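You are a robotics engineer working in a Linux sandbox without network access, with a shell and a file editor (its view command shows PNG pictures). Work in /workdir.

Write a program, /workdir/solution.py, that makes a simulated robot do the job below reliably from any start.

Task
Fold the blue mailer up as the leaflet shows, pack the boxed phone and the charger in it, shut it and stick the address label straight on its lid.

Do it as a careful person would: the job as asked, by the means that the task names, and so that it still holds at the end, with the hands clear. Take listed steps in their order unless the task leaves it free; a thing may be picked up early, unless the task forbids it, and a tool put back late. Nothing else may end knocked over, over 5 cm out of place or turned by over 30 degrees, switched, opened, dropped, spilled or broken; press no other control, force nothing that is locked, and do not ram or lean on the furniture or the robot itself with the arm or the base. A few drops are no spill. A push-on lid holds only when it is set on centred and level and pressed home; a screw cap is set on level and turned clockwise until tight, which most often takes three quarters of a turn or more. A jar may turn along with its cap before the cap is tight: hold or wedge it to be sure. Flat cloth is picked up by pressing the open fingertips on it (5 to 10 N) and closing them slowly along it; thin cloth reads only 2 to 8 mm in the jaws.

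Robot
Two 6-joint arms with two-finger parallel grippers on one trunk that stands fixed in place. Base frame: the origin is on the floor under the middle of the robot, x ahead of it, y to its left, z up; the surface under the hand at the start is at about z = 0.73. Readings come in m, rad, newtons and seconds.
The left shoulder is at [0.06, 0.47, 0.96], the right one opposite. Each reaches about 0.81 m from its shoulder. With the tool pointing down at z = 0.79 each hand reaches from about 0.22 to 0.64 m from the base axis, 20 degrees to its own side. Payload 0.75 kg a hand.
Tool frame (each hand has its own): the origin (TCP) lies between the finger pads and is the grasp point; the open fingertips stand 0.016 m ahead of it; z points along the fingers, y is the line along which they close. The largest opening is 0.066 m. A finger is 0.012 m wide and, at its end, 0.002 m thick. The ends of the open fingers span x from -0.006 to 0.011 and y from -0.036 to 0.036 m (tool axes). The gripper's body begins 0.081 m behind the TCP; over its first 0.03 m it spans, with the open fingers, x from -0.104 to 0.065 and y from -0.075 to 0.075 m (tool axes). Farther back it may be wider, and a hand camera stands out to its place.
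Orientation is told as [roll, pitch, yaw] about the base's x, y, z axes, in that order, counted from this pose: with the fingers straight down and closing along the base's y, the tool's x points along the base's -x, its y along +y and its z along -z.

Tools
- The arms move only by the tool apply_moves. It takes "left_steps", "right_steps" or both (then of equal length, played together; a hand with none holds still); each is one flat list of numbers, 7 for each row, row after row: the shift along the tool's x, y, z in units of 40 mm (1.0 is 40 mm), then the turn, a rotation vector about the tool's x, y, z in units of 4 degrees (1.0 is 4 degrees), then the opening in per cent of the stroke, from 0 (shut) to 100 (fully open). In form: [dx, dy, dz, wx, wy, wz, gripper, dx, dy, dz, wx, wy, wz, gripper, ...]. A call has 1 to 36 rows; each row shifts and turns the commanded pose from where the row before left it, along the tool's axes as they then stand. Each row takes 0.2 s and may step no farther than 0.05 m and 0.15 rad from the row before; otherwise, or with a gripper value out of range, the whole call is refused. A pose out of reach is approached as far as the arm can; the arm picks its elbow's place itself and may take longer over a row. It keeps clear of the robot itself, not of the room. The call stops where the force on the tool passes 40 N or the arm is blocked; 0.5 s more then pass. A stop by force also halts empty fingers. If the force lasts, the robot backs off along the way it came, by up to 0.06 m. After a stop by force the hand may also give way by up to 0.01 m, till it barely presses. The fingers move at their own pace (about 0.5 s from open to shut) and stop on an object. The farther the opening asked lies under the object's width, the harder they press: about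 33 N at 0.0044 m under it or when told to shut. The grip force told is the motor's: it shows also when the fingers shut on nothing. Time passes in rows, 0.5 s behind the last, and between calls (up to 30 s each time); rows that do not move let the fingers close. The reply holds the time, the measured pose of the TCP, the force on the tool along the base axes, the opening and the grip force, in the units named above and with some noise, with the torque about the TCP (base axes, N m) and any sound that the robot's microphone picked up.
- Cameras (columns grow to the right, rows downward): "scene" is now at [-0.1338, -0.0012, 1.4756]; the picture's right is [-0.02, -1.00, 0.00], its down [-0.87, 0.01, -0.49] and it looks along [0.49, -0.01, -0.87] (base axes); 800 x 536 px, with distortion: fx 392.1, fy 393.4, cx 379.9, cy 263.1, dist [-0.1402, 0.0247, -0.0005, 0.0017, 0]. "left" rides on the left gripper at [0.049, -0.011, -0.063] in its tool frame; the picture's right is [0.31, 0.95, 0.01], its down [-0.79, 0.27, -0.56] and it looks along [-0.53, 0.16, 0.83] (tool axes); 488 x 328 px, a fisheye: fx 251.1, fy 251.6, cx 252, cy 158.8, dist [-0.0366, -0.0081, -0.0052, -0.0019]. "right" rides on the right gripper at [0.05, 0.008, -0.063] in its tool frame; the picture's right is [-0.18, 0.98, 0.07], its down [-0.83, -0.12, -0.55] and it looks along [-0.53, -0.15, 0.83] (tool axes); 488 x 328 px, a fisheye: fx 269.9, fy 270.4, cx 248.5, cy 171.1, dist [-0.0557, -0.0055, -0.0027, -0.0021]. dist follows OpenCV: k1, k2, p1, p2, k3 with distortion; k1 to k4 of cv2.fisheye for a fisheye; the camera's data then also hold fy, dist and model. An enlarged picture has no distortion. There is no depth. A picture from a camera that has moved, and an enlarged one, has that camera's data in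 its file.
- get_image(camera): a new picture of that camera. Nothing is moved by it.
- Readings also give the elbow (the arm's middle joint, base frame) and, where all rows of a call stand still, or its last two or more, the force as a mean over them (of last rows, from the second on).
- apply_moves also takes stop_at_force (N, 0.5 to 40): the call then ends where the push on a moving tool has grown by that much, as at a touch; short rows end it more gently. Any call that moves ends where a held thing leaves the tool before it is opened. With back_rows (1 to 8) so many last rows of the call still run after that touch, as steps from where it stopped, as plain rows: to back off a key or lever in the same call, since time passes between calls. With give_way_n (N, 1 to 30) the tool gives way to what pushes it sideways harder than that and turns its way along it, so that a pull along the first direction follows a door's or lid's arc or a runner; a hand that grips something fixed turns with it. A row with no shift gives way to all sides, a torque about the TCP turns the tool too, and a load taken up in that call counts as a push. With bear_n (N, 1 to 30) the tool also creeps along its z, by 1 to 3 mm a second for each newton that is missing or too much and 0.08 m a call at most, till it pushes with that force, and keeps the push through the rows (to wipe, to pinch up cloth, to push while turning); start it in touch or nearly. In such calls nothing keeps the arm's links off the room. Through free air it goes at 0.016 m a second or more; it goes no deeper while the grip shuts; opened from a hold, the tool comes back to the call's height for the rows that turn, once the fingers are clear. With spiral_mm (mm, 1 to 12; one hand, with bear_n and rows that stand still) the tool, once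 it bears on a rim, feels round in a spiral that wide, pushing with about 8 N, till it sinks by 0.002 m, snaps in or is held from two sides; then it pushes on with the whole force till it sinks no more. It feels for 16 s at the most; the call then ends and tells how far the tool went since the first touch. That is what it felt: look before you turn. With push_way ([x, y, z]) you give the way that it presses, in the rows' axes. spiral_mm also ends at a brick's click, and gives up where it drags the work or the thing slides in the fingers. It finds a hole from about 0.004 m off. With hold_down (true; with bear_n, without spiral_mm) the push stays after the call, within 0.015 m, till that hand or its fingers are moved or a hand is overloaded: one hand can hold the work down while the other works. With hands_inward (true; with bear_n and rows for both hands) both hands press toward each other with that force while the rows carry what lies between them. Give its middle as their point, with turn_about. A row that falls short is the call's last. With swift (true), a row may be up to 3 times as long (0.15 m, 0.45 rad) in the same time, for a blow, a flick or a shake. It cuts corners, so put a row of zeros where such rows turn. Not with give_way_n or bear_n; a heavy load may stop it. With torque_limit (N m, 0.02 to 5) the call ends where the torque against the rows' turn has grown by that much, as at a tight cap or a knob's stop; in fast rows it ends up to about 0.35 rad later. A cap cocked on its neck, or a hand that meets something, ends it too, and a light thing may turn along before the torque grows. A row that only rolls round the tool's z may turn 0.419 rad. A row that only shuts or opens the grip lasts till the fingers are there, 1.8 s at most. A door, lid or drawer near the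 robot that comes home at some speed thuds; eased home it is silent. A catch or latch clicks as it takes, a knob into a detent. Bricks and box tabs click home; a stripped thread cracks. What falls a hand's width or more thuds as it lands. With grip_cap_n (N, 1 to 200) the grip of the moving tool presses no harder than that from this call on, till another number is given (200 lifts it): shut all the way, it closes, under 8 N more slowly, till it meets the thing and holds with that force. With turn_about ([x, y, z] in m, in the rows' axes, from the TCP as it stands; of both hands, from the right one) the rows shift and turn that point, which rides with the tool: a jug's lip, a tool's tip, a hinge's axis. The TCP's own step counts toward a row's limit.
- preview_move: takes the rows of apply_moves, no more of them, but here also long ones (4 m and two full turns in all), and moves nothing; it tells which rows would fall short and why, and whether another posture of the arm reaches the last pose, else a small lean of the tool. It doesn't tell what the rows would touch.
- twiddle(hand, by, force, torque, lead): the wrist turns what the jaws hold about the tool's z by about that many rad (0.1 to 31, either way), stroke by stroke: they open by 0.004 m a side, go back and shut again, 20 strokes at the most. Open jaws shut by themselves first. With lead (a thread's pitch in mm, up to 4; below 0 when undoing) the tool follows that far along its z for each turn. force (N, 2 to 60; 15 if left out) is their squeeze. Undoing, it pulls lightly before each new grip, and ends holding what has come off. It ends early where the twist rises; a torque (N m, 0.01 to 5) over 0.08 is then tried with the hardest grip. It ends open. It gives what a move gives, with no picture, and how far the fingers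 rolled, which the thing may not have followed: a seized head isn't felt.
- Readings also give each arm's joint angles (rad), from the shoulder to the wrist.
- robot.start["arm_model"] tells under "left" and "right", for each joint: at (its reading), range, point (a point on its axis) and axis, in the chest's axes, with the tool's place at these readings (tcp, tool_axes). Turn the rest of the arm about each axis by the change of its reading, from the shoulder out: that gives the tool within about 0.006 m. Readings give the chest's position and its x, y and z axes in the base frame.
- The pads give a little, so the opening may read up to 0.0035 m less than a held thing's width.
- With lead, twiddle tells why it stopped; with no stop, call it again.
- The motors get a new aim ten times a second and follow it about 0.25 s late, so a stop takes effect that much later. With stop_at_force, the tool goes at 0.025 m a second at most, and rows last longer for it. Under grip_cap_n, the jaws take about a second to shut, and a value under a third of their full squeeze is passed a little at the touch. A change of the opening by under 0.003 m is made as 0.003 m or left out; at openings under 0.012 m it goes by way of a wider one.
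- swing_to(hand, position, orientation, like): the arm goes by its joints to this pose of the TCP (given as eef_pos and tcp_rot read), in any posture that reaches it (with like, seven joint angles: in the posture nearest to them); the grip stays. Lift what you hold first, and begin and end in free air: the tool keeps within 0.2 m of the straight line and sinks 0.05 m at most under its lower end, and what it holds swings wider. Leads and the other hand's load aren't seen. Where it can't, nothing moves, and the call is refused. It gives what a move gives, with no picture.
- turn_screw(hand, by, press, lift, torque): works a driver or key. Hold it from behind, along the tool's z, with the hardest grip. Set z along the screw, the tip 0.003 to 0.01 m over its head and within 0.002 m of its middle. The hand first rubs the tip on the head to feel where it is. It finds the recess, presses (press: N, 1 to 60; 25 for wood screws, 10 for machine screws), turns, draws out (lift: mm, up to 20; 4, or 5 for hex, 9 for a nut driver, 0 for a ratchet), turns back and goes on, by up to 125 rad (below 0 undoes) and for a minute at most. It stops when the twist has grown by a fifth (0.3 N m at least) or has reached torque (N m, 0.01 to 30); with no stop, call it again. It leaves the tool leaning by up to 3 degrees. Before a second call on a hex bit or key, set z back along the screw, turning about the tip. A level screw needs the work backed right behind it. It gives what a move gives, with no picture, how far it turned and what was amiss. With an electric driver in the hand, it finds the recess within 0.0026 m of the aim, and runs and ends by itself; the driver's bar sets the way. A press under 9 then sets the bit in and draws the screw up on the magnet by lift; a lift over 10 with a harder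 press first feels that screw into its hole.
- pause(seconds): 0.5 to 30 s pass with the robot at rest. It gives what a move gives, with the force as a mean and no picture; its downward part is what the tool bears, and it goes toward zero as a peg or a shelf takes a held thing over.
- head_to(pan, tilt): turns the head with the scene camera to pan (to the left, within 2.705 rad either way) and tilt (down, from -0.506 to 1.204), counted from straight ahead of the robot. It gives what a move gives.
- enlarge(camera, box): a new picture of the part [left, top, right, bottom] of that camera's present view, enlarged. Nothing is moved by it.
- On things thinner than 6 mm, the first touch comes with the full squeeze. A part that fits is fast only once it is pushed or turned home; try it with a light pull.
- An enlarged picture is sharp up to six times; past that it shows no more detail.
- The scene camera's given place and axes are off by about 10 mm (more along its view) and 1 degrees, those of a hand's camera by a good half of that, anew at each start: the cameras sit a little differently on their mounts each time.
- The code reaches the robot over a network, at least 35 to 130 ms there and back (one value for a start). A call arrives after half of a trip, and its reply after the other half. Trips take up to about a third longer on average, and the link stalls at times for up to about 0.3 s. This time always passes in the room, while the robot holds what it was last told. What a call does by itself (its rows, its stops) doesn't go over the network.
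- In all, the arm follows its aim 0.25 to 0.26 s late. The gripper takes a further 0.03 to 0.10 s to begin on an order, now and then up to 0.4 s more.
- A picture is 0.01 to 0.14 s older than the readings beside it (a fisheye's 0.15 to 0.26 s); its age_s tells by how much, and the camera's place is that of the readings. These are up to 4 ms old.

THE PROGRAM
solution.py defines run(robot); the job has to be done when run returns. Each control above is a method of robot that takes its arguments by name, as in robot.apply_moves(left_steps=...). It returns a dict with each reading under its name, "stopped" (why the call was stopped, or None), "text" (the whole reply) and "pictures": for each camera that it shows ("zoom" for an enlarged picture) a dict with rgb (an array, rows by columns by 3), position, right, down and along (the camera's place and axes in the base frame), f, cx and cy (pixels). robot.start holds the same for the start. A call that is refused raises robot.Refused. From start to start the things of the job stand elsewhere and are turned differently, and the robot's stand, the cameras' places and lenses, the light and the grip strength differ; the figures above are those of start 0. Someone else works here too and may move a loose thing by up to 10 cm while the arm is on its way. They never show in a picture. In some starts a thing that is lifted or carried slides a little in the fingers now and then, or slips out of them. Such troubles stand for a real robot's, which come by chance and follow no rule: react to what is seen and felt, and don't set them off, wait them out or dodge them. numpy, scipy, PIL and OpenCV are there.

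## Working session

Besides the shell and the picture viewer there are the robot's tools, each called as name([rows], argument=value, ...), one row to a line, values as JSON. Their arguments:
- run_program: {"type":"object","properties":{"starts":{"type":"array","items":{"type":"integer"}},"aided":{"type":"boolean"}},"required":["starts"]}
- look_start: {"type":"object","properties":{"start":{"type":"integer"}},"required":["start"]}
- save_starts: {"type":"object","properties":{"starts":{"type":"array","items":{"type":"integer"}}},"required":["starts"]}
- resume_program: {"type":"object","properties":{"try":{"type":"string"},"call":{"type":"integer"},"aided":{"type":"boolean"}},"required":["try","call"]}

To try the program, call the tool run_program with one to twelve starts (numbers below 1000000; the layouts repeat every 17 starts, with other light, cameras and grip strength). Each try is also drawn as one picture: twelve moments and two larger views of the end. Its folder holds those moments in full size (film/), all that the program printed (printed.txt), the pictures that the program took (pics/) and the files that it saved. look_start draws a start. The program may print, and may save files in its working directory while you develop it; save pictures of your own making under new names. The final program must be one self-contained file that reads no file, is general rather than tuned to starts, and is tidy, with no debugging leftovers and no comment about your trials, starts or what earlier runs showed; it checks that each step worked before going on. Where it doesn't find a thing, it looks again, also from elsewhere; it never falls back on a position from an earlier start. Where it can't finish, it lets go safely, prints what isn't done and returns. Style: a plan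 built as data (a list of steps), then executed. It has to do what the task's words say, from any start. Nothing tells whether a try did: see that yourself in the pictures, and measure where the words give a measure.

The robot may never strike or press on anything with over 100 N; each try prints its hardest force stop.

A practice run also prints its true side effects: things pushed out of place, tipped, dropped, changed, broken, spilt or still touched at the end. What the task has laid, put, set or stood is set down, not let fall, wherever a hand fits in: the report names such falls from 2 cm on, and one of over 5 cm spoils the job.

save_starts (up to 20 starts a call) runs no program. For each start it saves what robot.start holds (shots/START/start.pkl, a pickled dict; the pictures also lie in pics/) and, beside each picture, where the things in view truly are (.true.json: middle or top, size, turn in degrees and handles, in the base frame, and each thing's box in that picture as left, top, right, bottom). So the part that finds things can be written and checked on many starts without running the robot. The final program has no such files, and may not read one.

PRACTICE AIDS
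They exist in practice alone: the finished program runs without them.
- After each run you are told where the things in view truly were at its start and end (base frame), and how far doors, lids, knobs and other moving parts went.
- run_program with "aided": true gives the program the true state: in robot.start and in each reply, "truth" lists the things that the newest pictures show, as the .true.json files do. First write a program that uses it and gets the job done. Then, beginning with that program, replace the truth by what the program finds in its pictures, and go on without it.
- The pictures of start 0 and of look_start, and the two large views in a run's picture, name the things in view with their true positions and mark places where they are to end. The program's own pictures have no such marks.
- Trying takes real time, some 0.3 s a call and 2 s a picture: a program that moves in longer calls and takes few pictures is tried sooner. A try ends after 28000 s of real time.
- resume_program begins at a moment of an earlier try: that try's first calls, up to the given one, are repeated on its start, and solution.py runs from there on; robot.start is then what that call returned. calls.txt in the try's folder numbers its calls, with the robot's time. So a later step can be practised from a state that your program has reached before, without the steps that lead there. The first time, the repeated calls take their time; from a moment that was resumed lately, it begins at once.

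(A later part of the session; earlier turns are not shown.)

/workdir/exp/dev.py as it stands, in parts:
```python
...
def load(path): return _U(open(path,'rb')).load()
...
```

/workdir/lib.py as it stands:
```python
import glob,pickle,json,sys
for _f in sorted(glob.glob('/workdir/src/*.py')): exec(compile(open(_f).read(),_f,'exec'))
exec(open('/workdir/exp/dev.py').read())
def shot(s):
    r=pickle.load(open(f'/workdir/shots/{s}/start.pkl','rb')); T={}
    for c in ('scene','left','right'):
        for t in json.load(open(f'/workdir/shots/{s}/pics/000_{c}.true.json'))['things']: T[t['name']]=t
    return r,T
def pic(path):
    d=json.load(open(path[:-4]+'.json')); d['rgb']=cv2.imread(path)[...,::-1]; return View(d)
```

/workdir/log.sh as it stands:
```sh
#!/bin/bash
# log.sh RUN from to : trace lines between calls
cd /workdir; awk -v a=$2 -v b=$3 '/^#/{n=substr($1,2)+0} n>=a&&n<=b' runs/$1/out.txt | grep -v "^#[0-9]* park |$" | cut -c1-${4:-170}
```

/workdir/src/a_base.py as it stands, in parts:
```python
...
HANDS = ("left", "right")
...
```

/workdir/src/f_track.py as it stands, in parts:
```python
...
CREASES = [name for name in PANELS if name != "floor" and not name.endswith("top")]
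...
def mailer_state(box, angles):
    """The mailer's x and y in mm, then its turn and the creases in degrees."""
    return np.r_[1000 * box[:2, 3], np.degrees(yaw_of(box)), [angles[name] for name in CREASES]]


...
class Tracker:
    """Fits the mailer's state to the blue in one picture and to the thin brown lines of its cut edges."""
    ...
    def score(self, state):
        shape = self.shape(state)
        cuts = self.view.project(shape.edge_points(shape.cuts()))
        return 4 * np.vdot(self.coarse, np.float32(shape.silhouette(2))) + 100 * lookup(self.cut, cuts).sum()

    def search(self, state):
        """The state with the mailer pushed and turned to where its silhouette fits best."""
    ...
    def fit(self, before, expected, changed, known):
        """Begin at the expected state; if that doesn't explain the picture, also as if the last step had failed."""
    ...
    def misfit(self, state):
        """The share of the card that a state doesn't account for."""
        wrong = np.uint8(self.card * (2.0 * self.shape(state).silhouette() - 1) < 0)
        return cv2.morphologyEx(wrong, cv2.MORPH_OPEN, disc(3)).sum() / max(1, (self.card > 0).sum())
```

```bash
cd /workdir && cat tr2.py; cat > tr4.py <<'EOF'
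exec(open('/workdir/lib.py').read())
def tracker_of(s):
    v=s['view']; v.rgb=np.float32(v.rgb); unk=np.unpackbits(s['unknown'])[:v.size.prod()].reshape(v.size[::-1])>0
    return Tracker(v,s['box'][2,3],unk,unk)
for d in sorted(glob.glob('runs/'+sys.argv[1]+'*')):
    L=open(d+'/out.txt').read(); m=re.search(r'STEP 18 .* call (\d+)',L)
    if not m: continue
    for f in sorted(glob.glob(d+'/see_*.pkl')):
        if int(f[-7:-4])<=int(m[1]): continue
        s=load(f)
        if s['names']!=('flap',): continue
        t=tracker_of(s); known=dict.fromkeys(["front","back"]+[h+e for h in HANDS for e in (" front ear"," back ear")],90)
        out=''
        for ch in (('flap',),('lid','flap')):
            x=t.fit(s['before'],mailer_state(s['box'],s['angles']),ch,known); a=dict(zip(CREASES,x[3:]))
            out+=' | L%.0f T%.0f m%.3f sc%.0f'%(a['lid'],a['flap'],t.misfit(x),t.score(x))
        print(f[5:],'true',s['A'].get('lid'),s['A'].get('flap'),out)
EOF
(python3 tr4.py 076 > /tmp/a.txt &  python3 tr4.py 074 > /tmp/b.txt; wait); cat /tmp/a.txt /tmp/b.txt
```

```text
__name__='x'; exec(open('/workdir/tr1.py').read())
rng=np.random.default_rng(1); mode=sys.argv[1]
for r in sys.argv[2:]:
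    run='/workdir/runs/'+r; prev=None; n=0
    for f in sorted(glob.glob(run+'/see_*.pkl')):
        d=ld(f); v=d['view']; e=st(d['box'],d['angles']); tr=st(d['B'] if d['B'] is not None else np.full((4,4),np.nan),d['A']); names=d['names']
        if mode=='shift': e[:3]+=rng.uniform(-1,1,3)*[70,70,20]
        if mode=='fail':
            if prev is not None and names: dd=prev; v=dd['view']; e2=st(dd['box'],{**dd['angles'],**dd['A'],**{k:d['angles'][k] for k in names}}); prev=d; d=dd; e=e2; tr=st(d['B'] if d['B'] is not None else np.full((4,4),np.nan),d['A'])
            else: prev=d; continue
        t=Tracker(v,d['box'][2,3],hidden_of(v,d['hands'],d['box']),other_blue(run,v)); x=t.fit(st(d['box'],{**d['angles'],**d['A']}) if mode=='fail' else e if n==0 else x,e,names); n+=1
        bad=[(k,round(a),round(b)) for k,a,b in zip(['x','y','yaw']+[SHORT[n] for n in CREASES],x,tr) if abs(a-b)>(7 if k in 'xy' else 5)]
        if bad or t.misfit(x)>0.015: print(r,f[-7:-4],names,'m%.3f'%t.misfit(x),bad)
    print(r,n)
076_start0/see_361.pkl true -9.6 84.5  | L-0 T31 m0.006 sc79921 | L-7 T84 m0.000 sc82142
076_start0/see_366.pkl true -11.6 86.7  | L-5 T40 m0.000 sc81175 | L-9 T86 m0.000 sc83116
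076_start0/see_371.pkl true -10.0 85.0  | L0 T29 m0.006 sc79064 | L-7 T84 m0.000 sc81536
076_start0/see_376.pkl true -10.6 85.8  | L-0 T29 m0.008 sc79126 | L-2 T33 m0.004 sc79708
076_start10/see_379.pkl true -2.1 78.7  | L-0 T78 m0.000 sc79254 | L-0 T78 m0.000 sc78982
076_start13/see_364.pkl true 0.1 75.5  | L2 T75 m0.000 sc76968 | L1 T76 m0.000 sc76705
076_start2/see_370.pkl true -5.5 80.9  | L-2 T79 m0.000 sc80576 | L-3 T79 m0.000 sc80536
076_start20/see_363.pkl true -5.2 81.1  | L-1 T76 m0.000 sc80270 | L-1 T75 m0.001 sc80181
076_start21/see_354.pkl true 2.9 72.7  | L3 T75 m0.007 sc71027 | L4 T73 m0.000 sc72794
076_start26/see_377.pkl true -4.8 80.6  | L-2 T78 m0.001 sc70651 | L-2 T79 m0.001 sc70555
076_start29/see_366.pkl true -0.9 76.9  | L1 T76 m0.000 sc78385 | L1 T76 m0.000 sc78507
076_start31/see_350.pkl true -1.7 78.2  | L-0 T77 m0.000 sc79564 | L-0 T77 m0.000 sc79622
076_start7/see_366.pkl true -3.8 80.9  | L-1 T78 m0.001 sc79099 | L-2 T80 m0.000 sc79458
076_start8/see_358.pkl true -5.7 81.4  | L-2 T78 m0.000 sc79900 | L-1 T74 m0.001 sc78892
074_start0/see_355.pkl true -22.5 95.9  | L-18 T94 m0.000 sc93672 | L-18 T93 m0.000 sc93622
074_start0/see_356.pkl true -22.5 95.9  | L-17 T93 m0.000 sc89088 | L-18 T93 m0.000 sc88951
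074_start1/see_356.pkl true -5.1 80.5  | L-5 T80 m0.000 sc75413 | L-2 T73 m0.001 sc74574
074_start10/see_391.pkl true -4.3 80.2  | L-1 T77 m0.000 sc81970 | L-2 T79 m0.000 sc82157
074_start11/see_356.pkl true 0.2 75.8  | L1 T75 m0.000 sc80160 | L1 T75 m0.000 sc80161
074_start15/see_360.pkl true 1.3 75.1  | L2 T76 m0.000 sc76691 | L2 T75 m0.000 sc77115
074_start16/see_373.pkl true -3.4 79.1  | L-1 T70 m0.020 sc76782 | L-4 T77 m0.000 sc78090
074_start2/see_363.pkl true -21.4 95.2  | L-18 T93 m0.000 sc92648 | L-18 T93 m0.000 sc92468
074_start2/see_364.pkl true -21.7 95.3  | L-19 T93 m0.000 sc88834 | L-19 T93 m0.000 sc88903
074_start5/see_386.pkl true -3.0 79.1  | L-1 T78 m0.002 sc81775 | L-1 T78 m0.000 sc81967
074_start6/see_350.pkl true -3.9 80.3  | L-1 T74 m0.001 sc78511 | L-4 T80 m0.000 sc79455
074_start8/see_360.pkl true -19.5 93.2  | L-17 T91 m0.000 sc92815 | L-17 T91 m0.000 sc93002
074_start8/see_361.pkl true -19.5 93.2  | L-17 T92 m0.000 sc89540 | L-17 T92 m0.000 sc89569
074_start9/see_363.pkl true -4.5 80.3  | L-1 T78 m0.000 sc80092 | L-1 T79 m0.000 sc79880
```

```bash
cd /workdir && ./ed <<'EOF'
sub('j','{"flap": (62, 75, 110)}','{"lid": (-25, 0, 20), "flap": (62, 75, 110)}')
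EOF
./log.sh 076_start22 31 120 200; ls runs/076_start22/pics | head -70 | tr '\n' ' '
```

```text
#32 locate R[229 -439 245] e[-1 0 1] F[1 1 -2] g65.9 |
#33 REC addre scene yes s0.89 sh0.93 433 -211 y-23.0 err(5 4 1.0) | 
#34 REC addre scene yes s0.93 sh0.97 433 -211 y-23.1 err(5 4 0.9) | 
#35 locate L[-215 276 246] e[-1 2 1] F[0 0 -3] g65.9 |
#36 REC boxed scene yes s1.00 sh1.00 416 439 y80.0 err(-2 0 1.0) | 
#37 REC boxed scene yes s1.00 sh1.00 416 439 y80.0 err(-2 0 1.0) | 
#38 locate L[-215 276 246] e[-1 2 1] F[0 1 -3] g65.9 |
#39 REC charg scene yes s0.97 sh1.00 267 319 y-50.9 err(0 -1 1.1) | 
#40 REC charg scene yes s0.98 sh0.93 267 319 y-51.0 err(0 -1 1.0) | 
#41 clear_table L[-215 276 246] e[-1 2 1] F[0 0 -2] g65.9 |
#43 close_in L[-95 375 61] e[-3 2 -1] F[1 1 2] g65.9 |
#44 REC boxed left yes s0.73 sh0.85 417 442 y80.1 err(-1 3 1.1) | 
#45 slide L[-94 379 24] e[-2 2 -1] F[1 0 2] g24.1 |
#46 bear L[-98 377 16] e[-5 0 -6] F[2 1 2] g24.1 |
#47 bear L[-98 377 16] e[-5 1 -4] F[-1 1 7] g23.7 |
#48 bear L[-97 377 16] e[-5 1 -3] F[-4 0 14] g23.3 |
#49 slide L[-16 423 16] e[-6 0 -1] F[-1 -2 11] g24.4 | ph(497 442 739 y-115 t0)
#50 slide L[-12 426 109] e[-1 2 2] F[-2 1 -3] g24.1 |
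#51 locate L[-217 274 243] e[-3 0 -1] F[5 2 1] g24.1 |
#52 REC boxed scene yes s1.00 sh1.00 495 443 y66.2 err(-2 1 1.2) | 
#53 REC boxed scene yes s1.00 sh1.00 495 442 y66.1 err(-2 0 1.1) | 
#54 close_in L[-156 193 61] e[-1 1 -1] F[1 0 3] g65.9 | ch(203 313 739 y130 t0)
#55 REC charg left NO s-0.02 sh0.00 278 323 y-61.0 err(75 10 -11.0) | 
#56 close_in L[-156 192 107] e[-1 -1 0] F[0 0 -4] g65.9 |
#57 locate L[-214 275 244] e[0 1 0] F[1 0 -3] g65.9 |
#58 REC charg scene NO s0.55 sh0.20 546 521 y-36.6 err(343 208 13.4) | 
#59 locate L[-158 202 170] e[-1 -1 0] F[-5 0 0] g65.9 |
#60 REC charg left NO s0.44 sh0.22 406 220 y31.8 err(203 -93 81.8) | 
#61 locate L[-65 321 170] e[0 1 0] F[-5 -2 -1] g65.9 |
#62 REC charg left NO s0.44 sh0.23 467 408 y-25.4 err(264 95 24.6) | 
#63 locate L[71 346 170] e[0 0 0] F[-7 -1 -1] g65.9 |
#64 REC charg left NO s0.40 sh0.22 676 222 y29.2 err(473 -91 79.2) | 
#65 locate L[150 219 173] e[0 0 3] F[-11 1 -2] g65.9 |
#66 REC charg left NO s0.41 sh0.22 679 71 y29.4 err(476 -242 79.4) | 
#67 locate L[20 185 169] e[1 1 -1] F[7 0 0] g65.9 |
#68 REC charg left NO s0.44 sh0.20 535 369 y-4.5 err(332 56 45.5) | 
#69 locate L[-89 96 169] e[0 3 -1] F[5 -1 -1] g65.9 |
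#70 REC charg left yes s0.93 sh0.70 202 312 y-50.0 err(-1 -1 -0.0) | 
   TEXT 71 left hand out of reach, approached as far as the arm can: row 14 (row 14: the arm would meet the robot's body; short by 0.008 m and 0.017 rad)
#71 close_in L[-205 152 102] e[1 -1 40] F[0 0 2] g65.9 |
#72 REC charg left yes s0.92 sh0.97 203 312 y-49.3 err(0 -1 0.7) | 
   TEXT 73 left hand out of reach, approached as far as the arm can: row 1 (row 1: the arm would meet the robot's body; short by 0.02 m and 0.0 rad)
#73 slide L[-205 152 101] e[-1 0 76] F[2 0 2] g24.1 |
#74 bear L[-207 152 98] e[-2 0 76] F[0 1 2] g24.1 |
#75 bear L[-206 152 98] e[-2 0 78] F[0 -1 3] g24.1 |
#76 bear L[-207 152 95] e[-2 0 77] F[2 0 2] g24.1 |
#77 bear L[-207 153 94] e[-2 0 77] F[1 0 3] g24.1 |
#78 slide L[-202 293 93] e[-2 -2 76] F[-1 -1 1] g24.1 |
#79 slide L[-197 296 184] e[4 1 77] F[-1 -1 -4] g24.1 |
#80 locate L[-214 277 324] e[0 2 79] F[1 0 -4] g24.1 |
#81 REC charg scene NO s0.54 sh0.10 449 382 y-46.2 err(246 69 3.8) | 
#82 locate L[-155 204 254] e[3 0 84] F[-2 2 1] g63.6 |
#83 REC charg left NO s0.26 sh0.42 288 215 y-31.8 err(85 -98 18.2) | 
#84 locate L[-66 322 252] e[-1 2 82] F[-3 -2 -1] g63.6 |
#85 REC charg left NO s0.49 sh0.17 501 525 y22.5 err(298 212 72.5) | 
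#86 locate L[70 347 254] e[-1 1 84] F[-7 -3 -3] g63.6 |
#87 REC charg left NO s0.24 sh0.37 680 225 y-19.4 err(477 -88 30.6) | 
#88 locate L[148 222 255] e[-3 3 85] F[-2 0 0] g63.6 |
#89 REC charg left NO s0.24 sh0.33 619 173 y81.0 err(416 -140 -49.0) | 
#90 locate L[19 186 252] e[-1 2 82] F[8 0 2] g63.6 |
#91 REC charg left NO s0.29 sh0.45 411 228 y-31.0 err(208 -85 19.0) | 
#92 locate L[-91 93 249] e[-1 0 79] F[6 -1 2] g63.6 |
#93 REC charg left yes s0.85 sh0.63 201 312 y-50.5 err(-2 -1 -0.5) | 
#94 close_in L[-209 154 138] e[-3 3 76] F[1 0 2] g63.6 |
#95 REC charg left yes s0.90 sh0.90 203 311 y-49.4 err(0 -2 0.6) | 
#96 slide L[-206 154 103] e[-1 1 78] F[1 0 3] g23.7 |
#97 bear L[-208 154 97] e[-3 2 75] F[0 0 2] g23.7 |
#98 bear L[-207 155 96] e[-3 2 76] F[0 0 3] g23.7 |
#99 bear L[-207 155 95] e[-3 2 76] F[1 0 3] g23.7 |
#100 bear L[-207 155 93] e[-2 3 76] F[0 1 3] g23.7 |
#101 slide L[-198 306 91] e[-5 -1 74] F[-3 0 0] g23.7 |
#102 slide L[-193 309 183] e[0 2 76] F[-1 0 -3] g23.7 |
#103 locate L[-217 277 321] e[-3 2 77] F[1 1 -3] g23.7 |
#104 REC charg scene NO s0.56 sh0.20 546 521 y-36.3 err(343 208 13.7) | 
#105 locate L[-157 206 249] e[1 3 79] F[-2 1 0] g64.0 |
#106 REC charg left NO s0.26 sh0.42 288 215 y-32.2 err(85 -98 17.8) | 
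#107 locate L[-69 324 248] e[-3 4 78] F[-5 -2 -2] g64.0 |
#108 REC charg left NO s0.48 sh0.12 502 525 y22.7 err(299 212 72.7) | 
#109 locate L[68 349 253] e[-3 3 83] F[-8 -2 -3] g64.0 |
#110 REC charg left NO s0.26 sh0.37 680 226 y-19.2 err(477 -87 30.8) | 
#111 locate L[149 222 255] e[-2 3 85] F[-1 -1 0] g64.0 |
#112 REC charg left NO s0.24 sh0.33 619 172 y81.2 err(416 -141 -48.8) | 
#113 locate L[17 186 253] e[-2 1 83] F[7 0 1] g64.0 |
#114 REC charg left NO s0.29 sh0.50 411 228 y-30.6 err(208 -85 19.4) | 
#115 locate L[-92 96 250] e[-3 3 80] F[6 -2 1] g64.0 |
#116 REC charg left yes s0.76 sh0.63 201 312 y-50.0 err(-2 -1 0.0) | 
#120 SEE t190 m0.000 box(296 74 y-32.0) err(3 1 0.8)  | 
STEP 0 lift the edge of a wing call 120 t 191
000_left.json 000_left.png 000_right.json 000_right.png 000_scene.json 000_scene.png 005_scene.json 005_scene.png 006_zoom.json 006_zoom.png 008_left.json 008_left.png 009_right.json 009_right.png 012_left.json 012_left.png 013_right.json 013_right.png 015_left.json 015_left.png 016_right.json 016_right.png 019_left.json 019_left.png 020_right.json 020_right.png 022_left.json 022_left.png 023_right.json 023_right.png 026_left.json 026_left.png 027_right.json 027_right.png 029_left.json 029_left.png 030_right.json 030_right.png 033_left.json 033_left.png 034_right.json 034_right.png 036_zoom.json 036_zoom.png 039_zoom.json 039_zoom.png 040_zoom.json 040_zoom.png 042_zoom.json 042_zoom.png 043_zoom.json 043_zoom.png 046_zoom.json 046_zoom.png 047_zoom.json 047_zoom.png 049_zoom.json 049_zoom.png 053_left.json 053_left.png 063_zoom.json 063_zoom.png 064_zoom.json 064_zoom.png 067_left.json 067_left.png 070_zoom.json 070_zoom.png 073_left.json 073_left.png 
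```

```bash
cd /workdir && cat mont.py; ls runs/076_start22/pics/*left.png | sed -n 9,18p; ls runs/076_start22 | grep -v pkl; ls runs/076_start22/film; grep -l "REC.* left NO\|REC addre.* NO" runs/0[67]*/out.txt
```

```text
import sys
from PIL import Image, ImageDraw
def mont(out, files, cols=2, w=800):
    ims=[Image.open(f).convert('RGB') for f in files]
    ims=[im.resize((w,int(im.height*w/im.width)),Image.LANCZOS) for im in ims]
    h=max(im.height for im in ims); rows=(len(ims)+cols-1)//cols
    W=Image.new('RGB',(cols*w,rows*h))
    for j,im in enumerate(ims):
        ImageDraw.Draw(im).text((3,3),files[j].split('/')[-1],fill=(255,0,0))
        W.paste(im,((j%cols)*w,(j//cols)*h))
    W.save(out)
if __name__=='__main__':
    mont(sys.argv[1],sys.argv[4:],int(sys.argv[2]),int(sys.argv[3]))
runs/076_start22/pics/033_left.png
runs/076_start22/pics/053_left.png
runs/076_start22/pics/067_left.png
runs/076_start22/pics/073_left.png
runs/076_start22/pics/075_left.png
runs/076_start22/pics/078_left.png
runs/076_start22/pics/080_left.png
runs/076_start22/pics/083_left.png
runs/076_start22/pics/085_left.png
runs/076_start22/pics/088_left.png
calls.txt
film
film.png
out.txt
pics
printed.txt
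solution.py
00_0s.png
01_33s.png
02_76s.png
03_120s.png
04_178s.png
05_254s.png
06_361s.png
07_508s.png
08_708s.png
09_829s.png
10_973s.png
11_1078s.png
runs/070_start10/out.txt
runs/070_start5/out.txt
runs/071_start7/out.txt
runs/071_start8/out.txt
runs/074_start15/out.txt
runs/074_start16/out.txt
runs/074_start6/out.txt
runs/076_start22/out.txt
```

```bash
cd /workdir && P=runs/076_start22; python3 mont.py pics/m.png 3 520 $P/film/02_76s.png $P/pics/070_zoom.png $P/pics/073_left.png $P/pics/085_left.png $P/pics/088_left.png $P/film/04_178s.png; grep -h -B1 "REC.* left NO\|REC addre.* NO" runs/07[0-4]*/out.txt | cut -c1-170; grep -h "robot's body" runs/0*/out.txt | cut -c1-150 | sed 's/[0-9.]\+/N/g' | sort | uniq -c; grep -l "robot's body" runs/0*/out.txt
```

```text
#349 close_in L[142 420 56] e[4 2 1] F[2 0 1] g65.5 | ph(469 342 739 y175 t0)
#350 REC boxed left NO s0.13 sh0.12 514 414 y23.7 err(45 72 28.7) | 
--
#360 close_in L[113 439 56] e[6 -4 1] F[1 -1 2] g65.5 | ph(458 324 739 y-106 t0)
#361 REC boxed left NO s0.07 sh0.25 517 402 y81.8 err(59 78 7.8) | 
--
#318 close_in L[149 400 54] e[2 3 -1] F[1 -1 2] g64.3 |
#319 REC boxed left NO s0.39 sh0.68 496 381 y38.0 err(-25 -11 0.0) | 
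--
#429 SEE t1175 m0.000 box(359 55 y-1.0) err(2 0 -0.4) lfe95/89 | 
#430 REC addre scene NO s0.24 sh0.45 343 0 y-1.0 err(4 163 -70.0) | 
#431 close_in R[111 -397 75] e[-1 0 -1] F[-3 1 4] g20.2 | lab(470 -310 797 y38 t15)
#432 REC addre scene NO s0.13 sh0.43 499 -287 y28.2 err(29 23 -9.8) | 
--
#440 SEE t1193 m0.000 box(359 55 y-1.1) err(2 0 -0.4) lfe95/89 | 
#441 REC addre scene NO s0.23 sh0.48 342 -1 y-1.0 err(11 161 -73.0) | 
--
#442 SEE t1193 m0.000 box(359 55 y-1.1) err(2 0 -0.4) lfe95/89 | 
#443 REC addre scene NO s0.22 sh0.45 343 0 y-1.0 err(12 161 -73.0) | 
--
#444 SEE t1193 m0.000 box(359 54 y-1.0) err(2 -2 -0.3) lfe95/89 | 
#445 REC addre scene NO s0.22 sh0.45 343 0 y-1.2 err(12 161 -73.2) | 
--
#306 close_in L[138 351 53] e[1 2 -2] F[0 -1 1] g65.7 |
#307 REC boxed left NO s0.42 sh0.77 513 329 y-26.9 err(-8 2 0.1) | 
--
#312 close_in L[139 351 54] e[0 1 -1] F[2 0 3] g65.7 |
#313 REC boxed left NO s0.42 sh0.77 513 328 y-27.0 err(-8 1 0.0) | 
--
#321 close_in L[148 336 57] e[2 0 2] F[-1 0 2] g66.0 |
#322 REC boxed left NO s0.12 sh0.23 502 324 y-29.1 err(12 23 -1.1) | 
--
#298 close_in L[69 247 54] e[2 1 -1] F[0 -1 2] g66.0 |
#299 REC boxed left NO s0.06 sh0.18 437 222 y-29.3 err(-72 -7 28.7) | 
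      4    STOP N stopped in row N (left hand): the arm was blocked (arm near the robot's body); the commanded pose is now the measured one
      1    TEXT N left hand out of reach, approached as far as the arm can: row N (row N: the arm would meet the robot's body; short by N m and N r
      6    TEXT N left hand out of reach, approached as far as the arm can: row N (row N: the arm would meet the robot's body; short by N m and N ra
      5    TEXT N left hand out of reach, approached as far as the arm can: row N (row N: the arm would meet the robot's body; short by N m and N rad)
      4 pack the charger: stopped in row N (left hand): the arm was blocked (arm near the robot's body)
runs/054_start13/out.txt
runs/071_start1/out.txt
runs/076_start22/out.txt
```

View /workdir/pics/m.png

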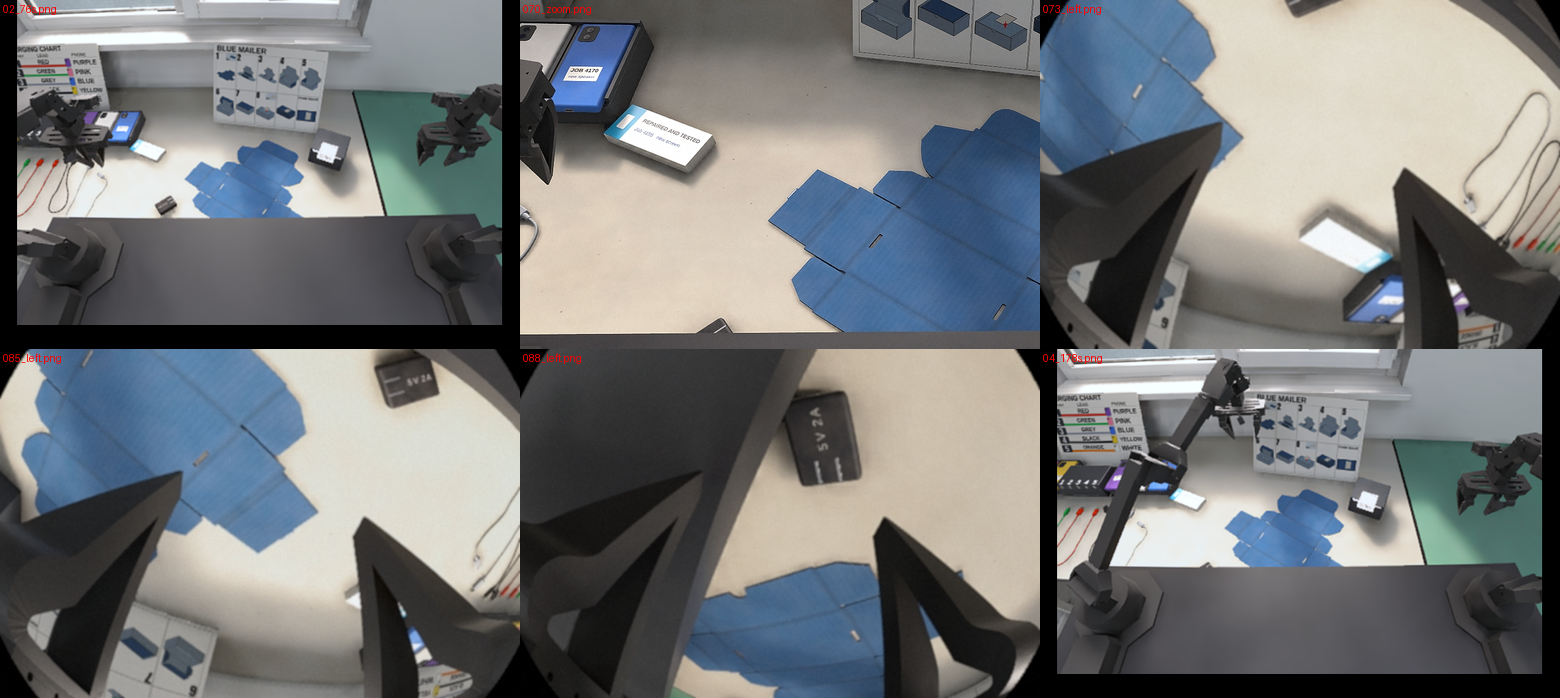

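```bash
cd /workdir && ./log.sh 076_start2 222 245 190; echo; ./log.sh 076_start26 240 262 190; grep "^25[0-9] \|^26[0-9] \|^27[0-9] " runs/076_start26/calls.txt | cut -c1-150 | head -0
```

```text
#223 SEE t630 m0.000 box(371 36 y-10.0) err(4 -3 -1.0) B73/74 lfe94/92 | 
#225 clamp_ears L[11 88 10] e[1 -1 0] F[-3 2 2] g39.6 |
#226 clamp_ears L[11 89 4] e[0 0 0] F[-3 1 17] g39.6 |
#228 pinch_wing R[136 -148 128] e[0 0 -2] F[-5 -2 1] g42.7 |
#229 pinch_wing R[122 -107 94] e[0 1 -2] F[-2 -3 2] g42.7 |
#230 pinch_wing R[116 -105 104] e[1 2 -2] F[5 4 -3] g2.6 | L-39 rw23
#231 clamp_ears R[91 -107 115] e[0 2 0] F[4 4 -3] g2.4 | B88 L-36 rw8
#232 clamp_ears L[11 90 4] e[0 1 0] F[-3 3 19] g7.7 | lbe90
   STOP 233 stopped in row 1 (left hand): the force on the tool passed its limit at 41 N (the readings are from after the stop); the commanded pose is now the measured one
#233 clamp_ears L[12 90 5] e[2 1 1] F[2 -2 0] g3.3 | lfe88 lbe88
crease the right side wall: stopped in row 1 (left hand): the force on the tool passed its limit at 41 N (the readings are from after the stop)
#234 release L[10 90 4] e[-1 0 0] F[0 0 1] g16.7 |
#235 release L[-22 91 65] e[-1 1 -2] F[3 -3 -3] g16.9 |
#236 release R[89 -109 114] e[0 0 0] F[-1 0 1] g16.5 | B84
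#237 release R[105 -167 147] e[-2 -1 -3] F[5 3 -3] g16.5 | B78 box(365 38 733 y-11 t0)
#242 SEE t680 m0.000 box(369 36 y-12.1) err(4 -3 -0.9) B77/78 lbe90 ro1/0 rw5/8 | 
#244 clamp_ears L[9 90 9] e[-1 1 -1] F[-3 2 1] g40.9 |
#245 clamp_ears L[9 91 5] e[-1 1 1] F[-1 1 17] g40.9 |

#240 park | box(379 0 722 y-18 t0)
#241 hold_down R[-21 -148 7] e[-1 -3 -2] F[-1 -3 4] g0.0 |
#242 bear R[-21 -149 4] e[-1 -4 0] F[-1 -9 23] g0.0 |
#244 crease_side L[1 -89 -9] e[1 5 -9] F[-4 7 4] g2.1 | F85 lfe90 lbe92 ro31 box(374 -12 770 y-17 t31)
#245 crease_side L[2 -94 -1] e[2 0 -1] F[3 -2 -1] g1.8 | lbe90 ro5 box(379 1 730 y-17 t5)
#246 let_go R[-18 -167 73] e[0 -2 -2] F[1 4 -2] g0.0 | ro10
#247 crease_side L[11 87 5] e[1 -2 1] F[-3 0 18] g1.8 | box(378 0 722 y-17 t0)
#249 SEE t715 m0.003 box(376 3 y-16.6) err(-2 3 0.7) B89/88 L-41/-36 lfe99/91 lbe102/90 ro9 | 
STEP 11 raise the right side wall call 249 t 715
#250 raise_side R[-20 -224 12] e[0 -1 -2] F[-1 -3 3] g63.7 |
   STOP 251 stopped in row 7 (right hand): the force on the tool passed its limit at 52 N (the readings are from after the stop); the commanded pose is now the measured one
#251 raise_side R[-19 -216 2] e[1 -13 -2] F[1 1 -1] g65.8 |
raise the right side wall: stopped in row 7 (right hand): the force on the tool passed its limit at 52 N (the readings are from after the stop)
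#252 release L[10 87 5] e[0 -1 1] F[0 1 3] g15.7 | B79
#253 release L[-22 90 62] e[-1 2 -5] F[4 -2 -3] g15.7 |
#254 release R[-15 -190 25] e[0 1 1] F[-1 0 2] g66.1 |
#255 release R[-13 -239 75] e[0 -2 -2] F[2 3 -3] g66.1 |
#259 SEE t732 m0.005 box(377 4 y-16.9) err(-1 3 0.6) B79/79 lfe95/91 lbe92 ro8/10 rw-1/8 | 
#261 clamp_ears L[10 89 11] e[0 0 1] F[-3 2 1] g40.9 |
#262 clamp_ears L[8 90 5] e[-2 1 1] F[-9 4 18] g40.9 |
```

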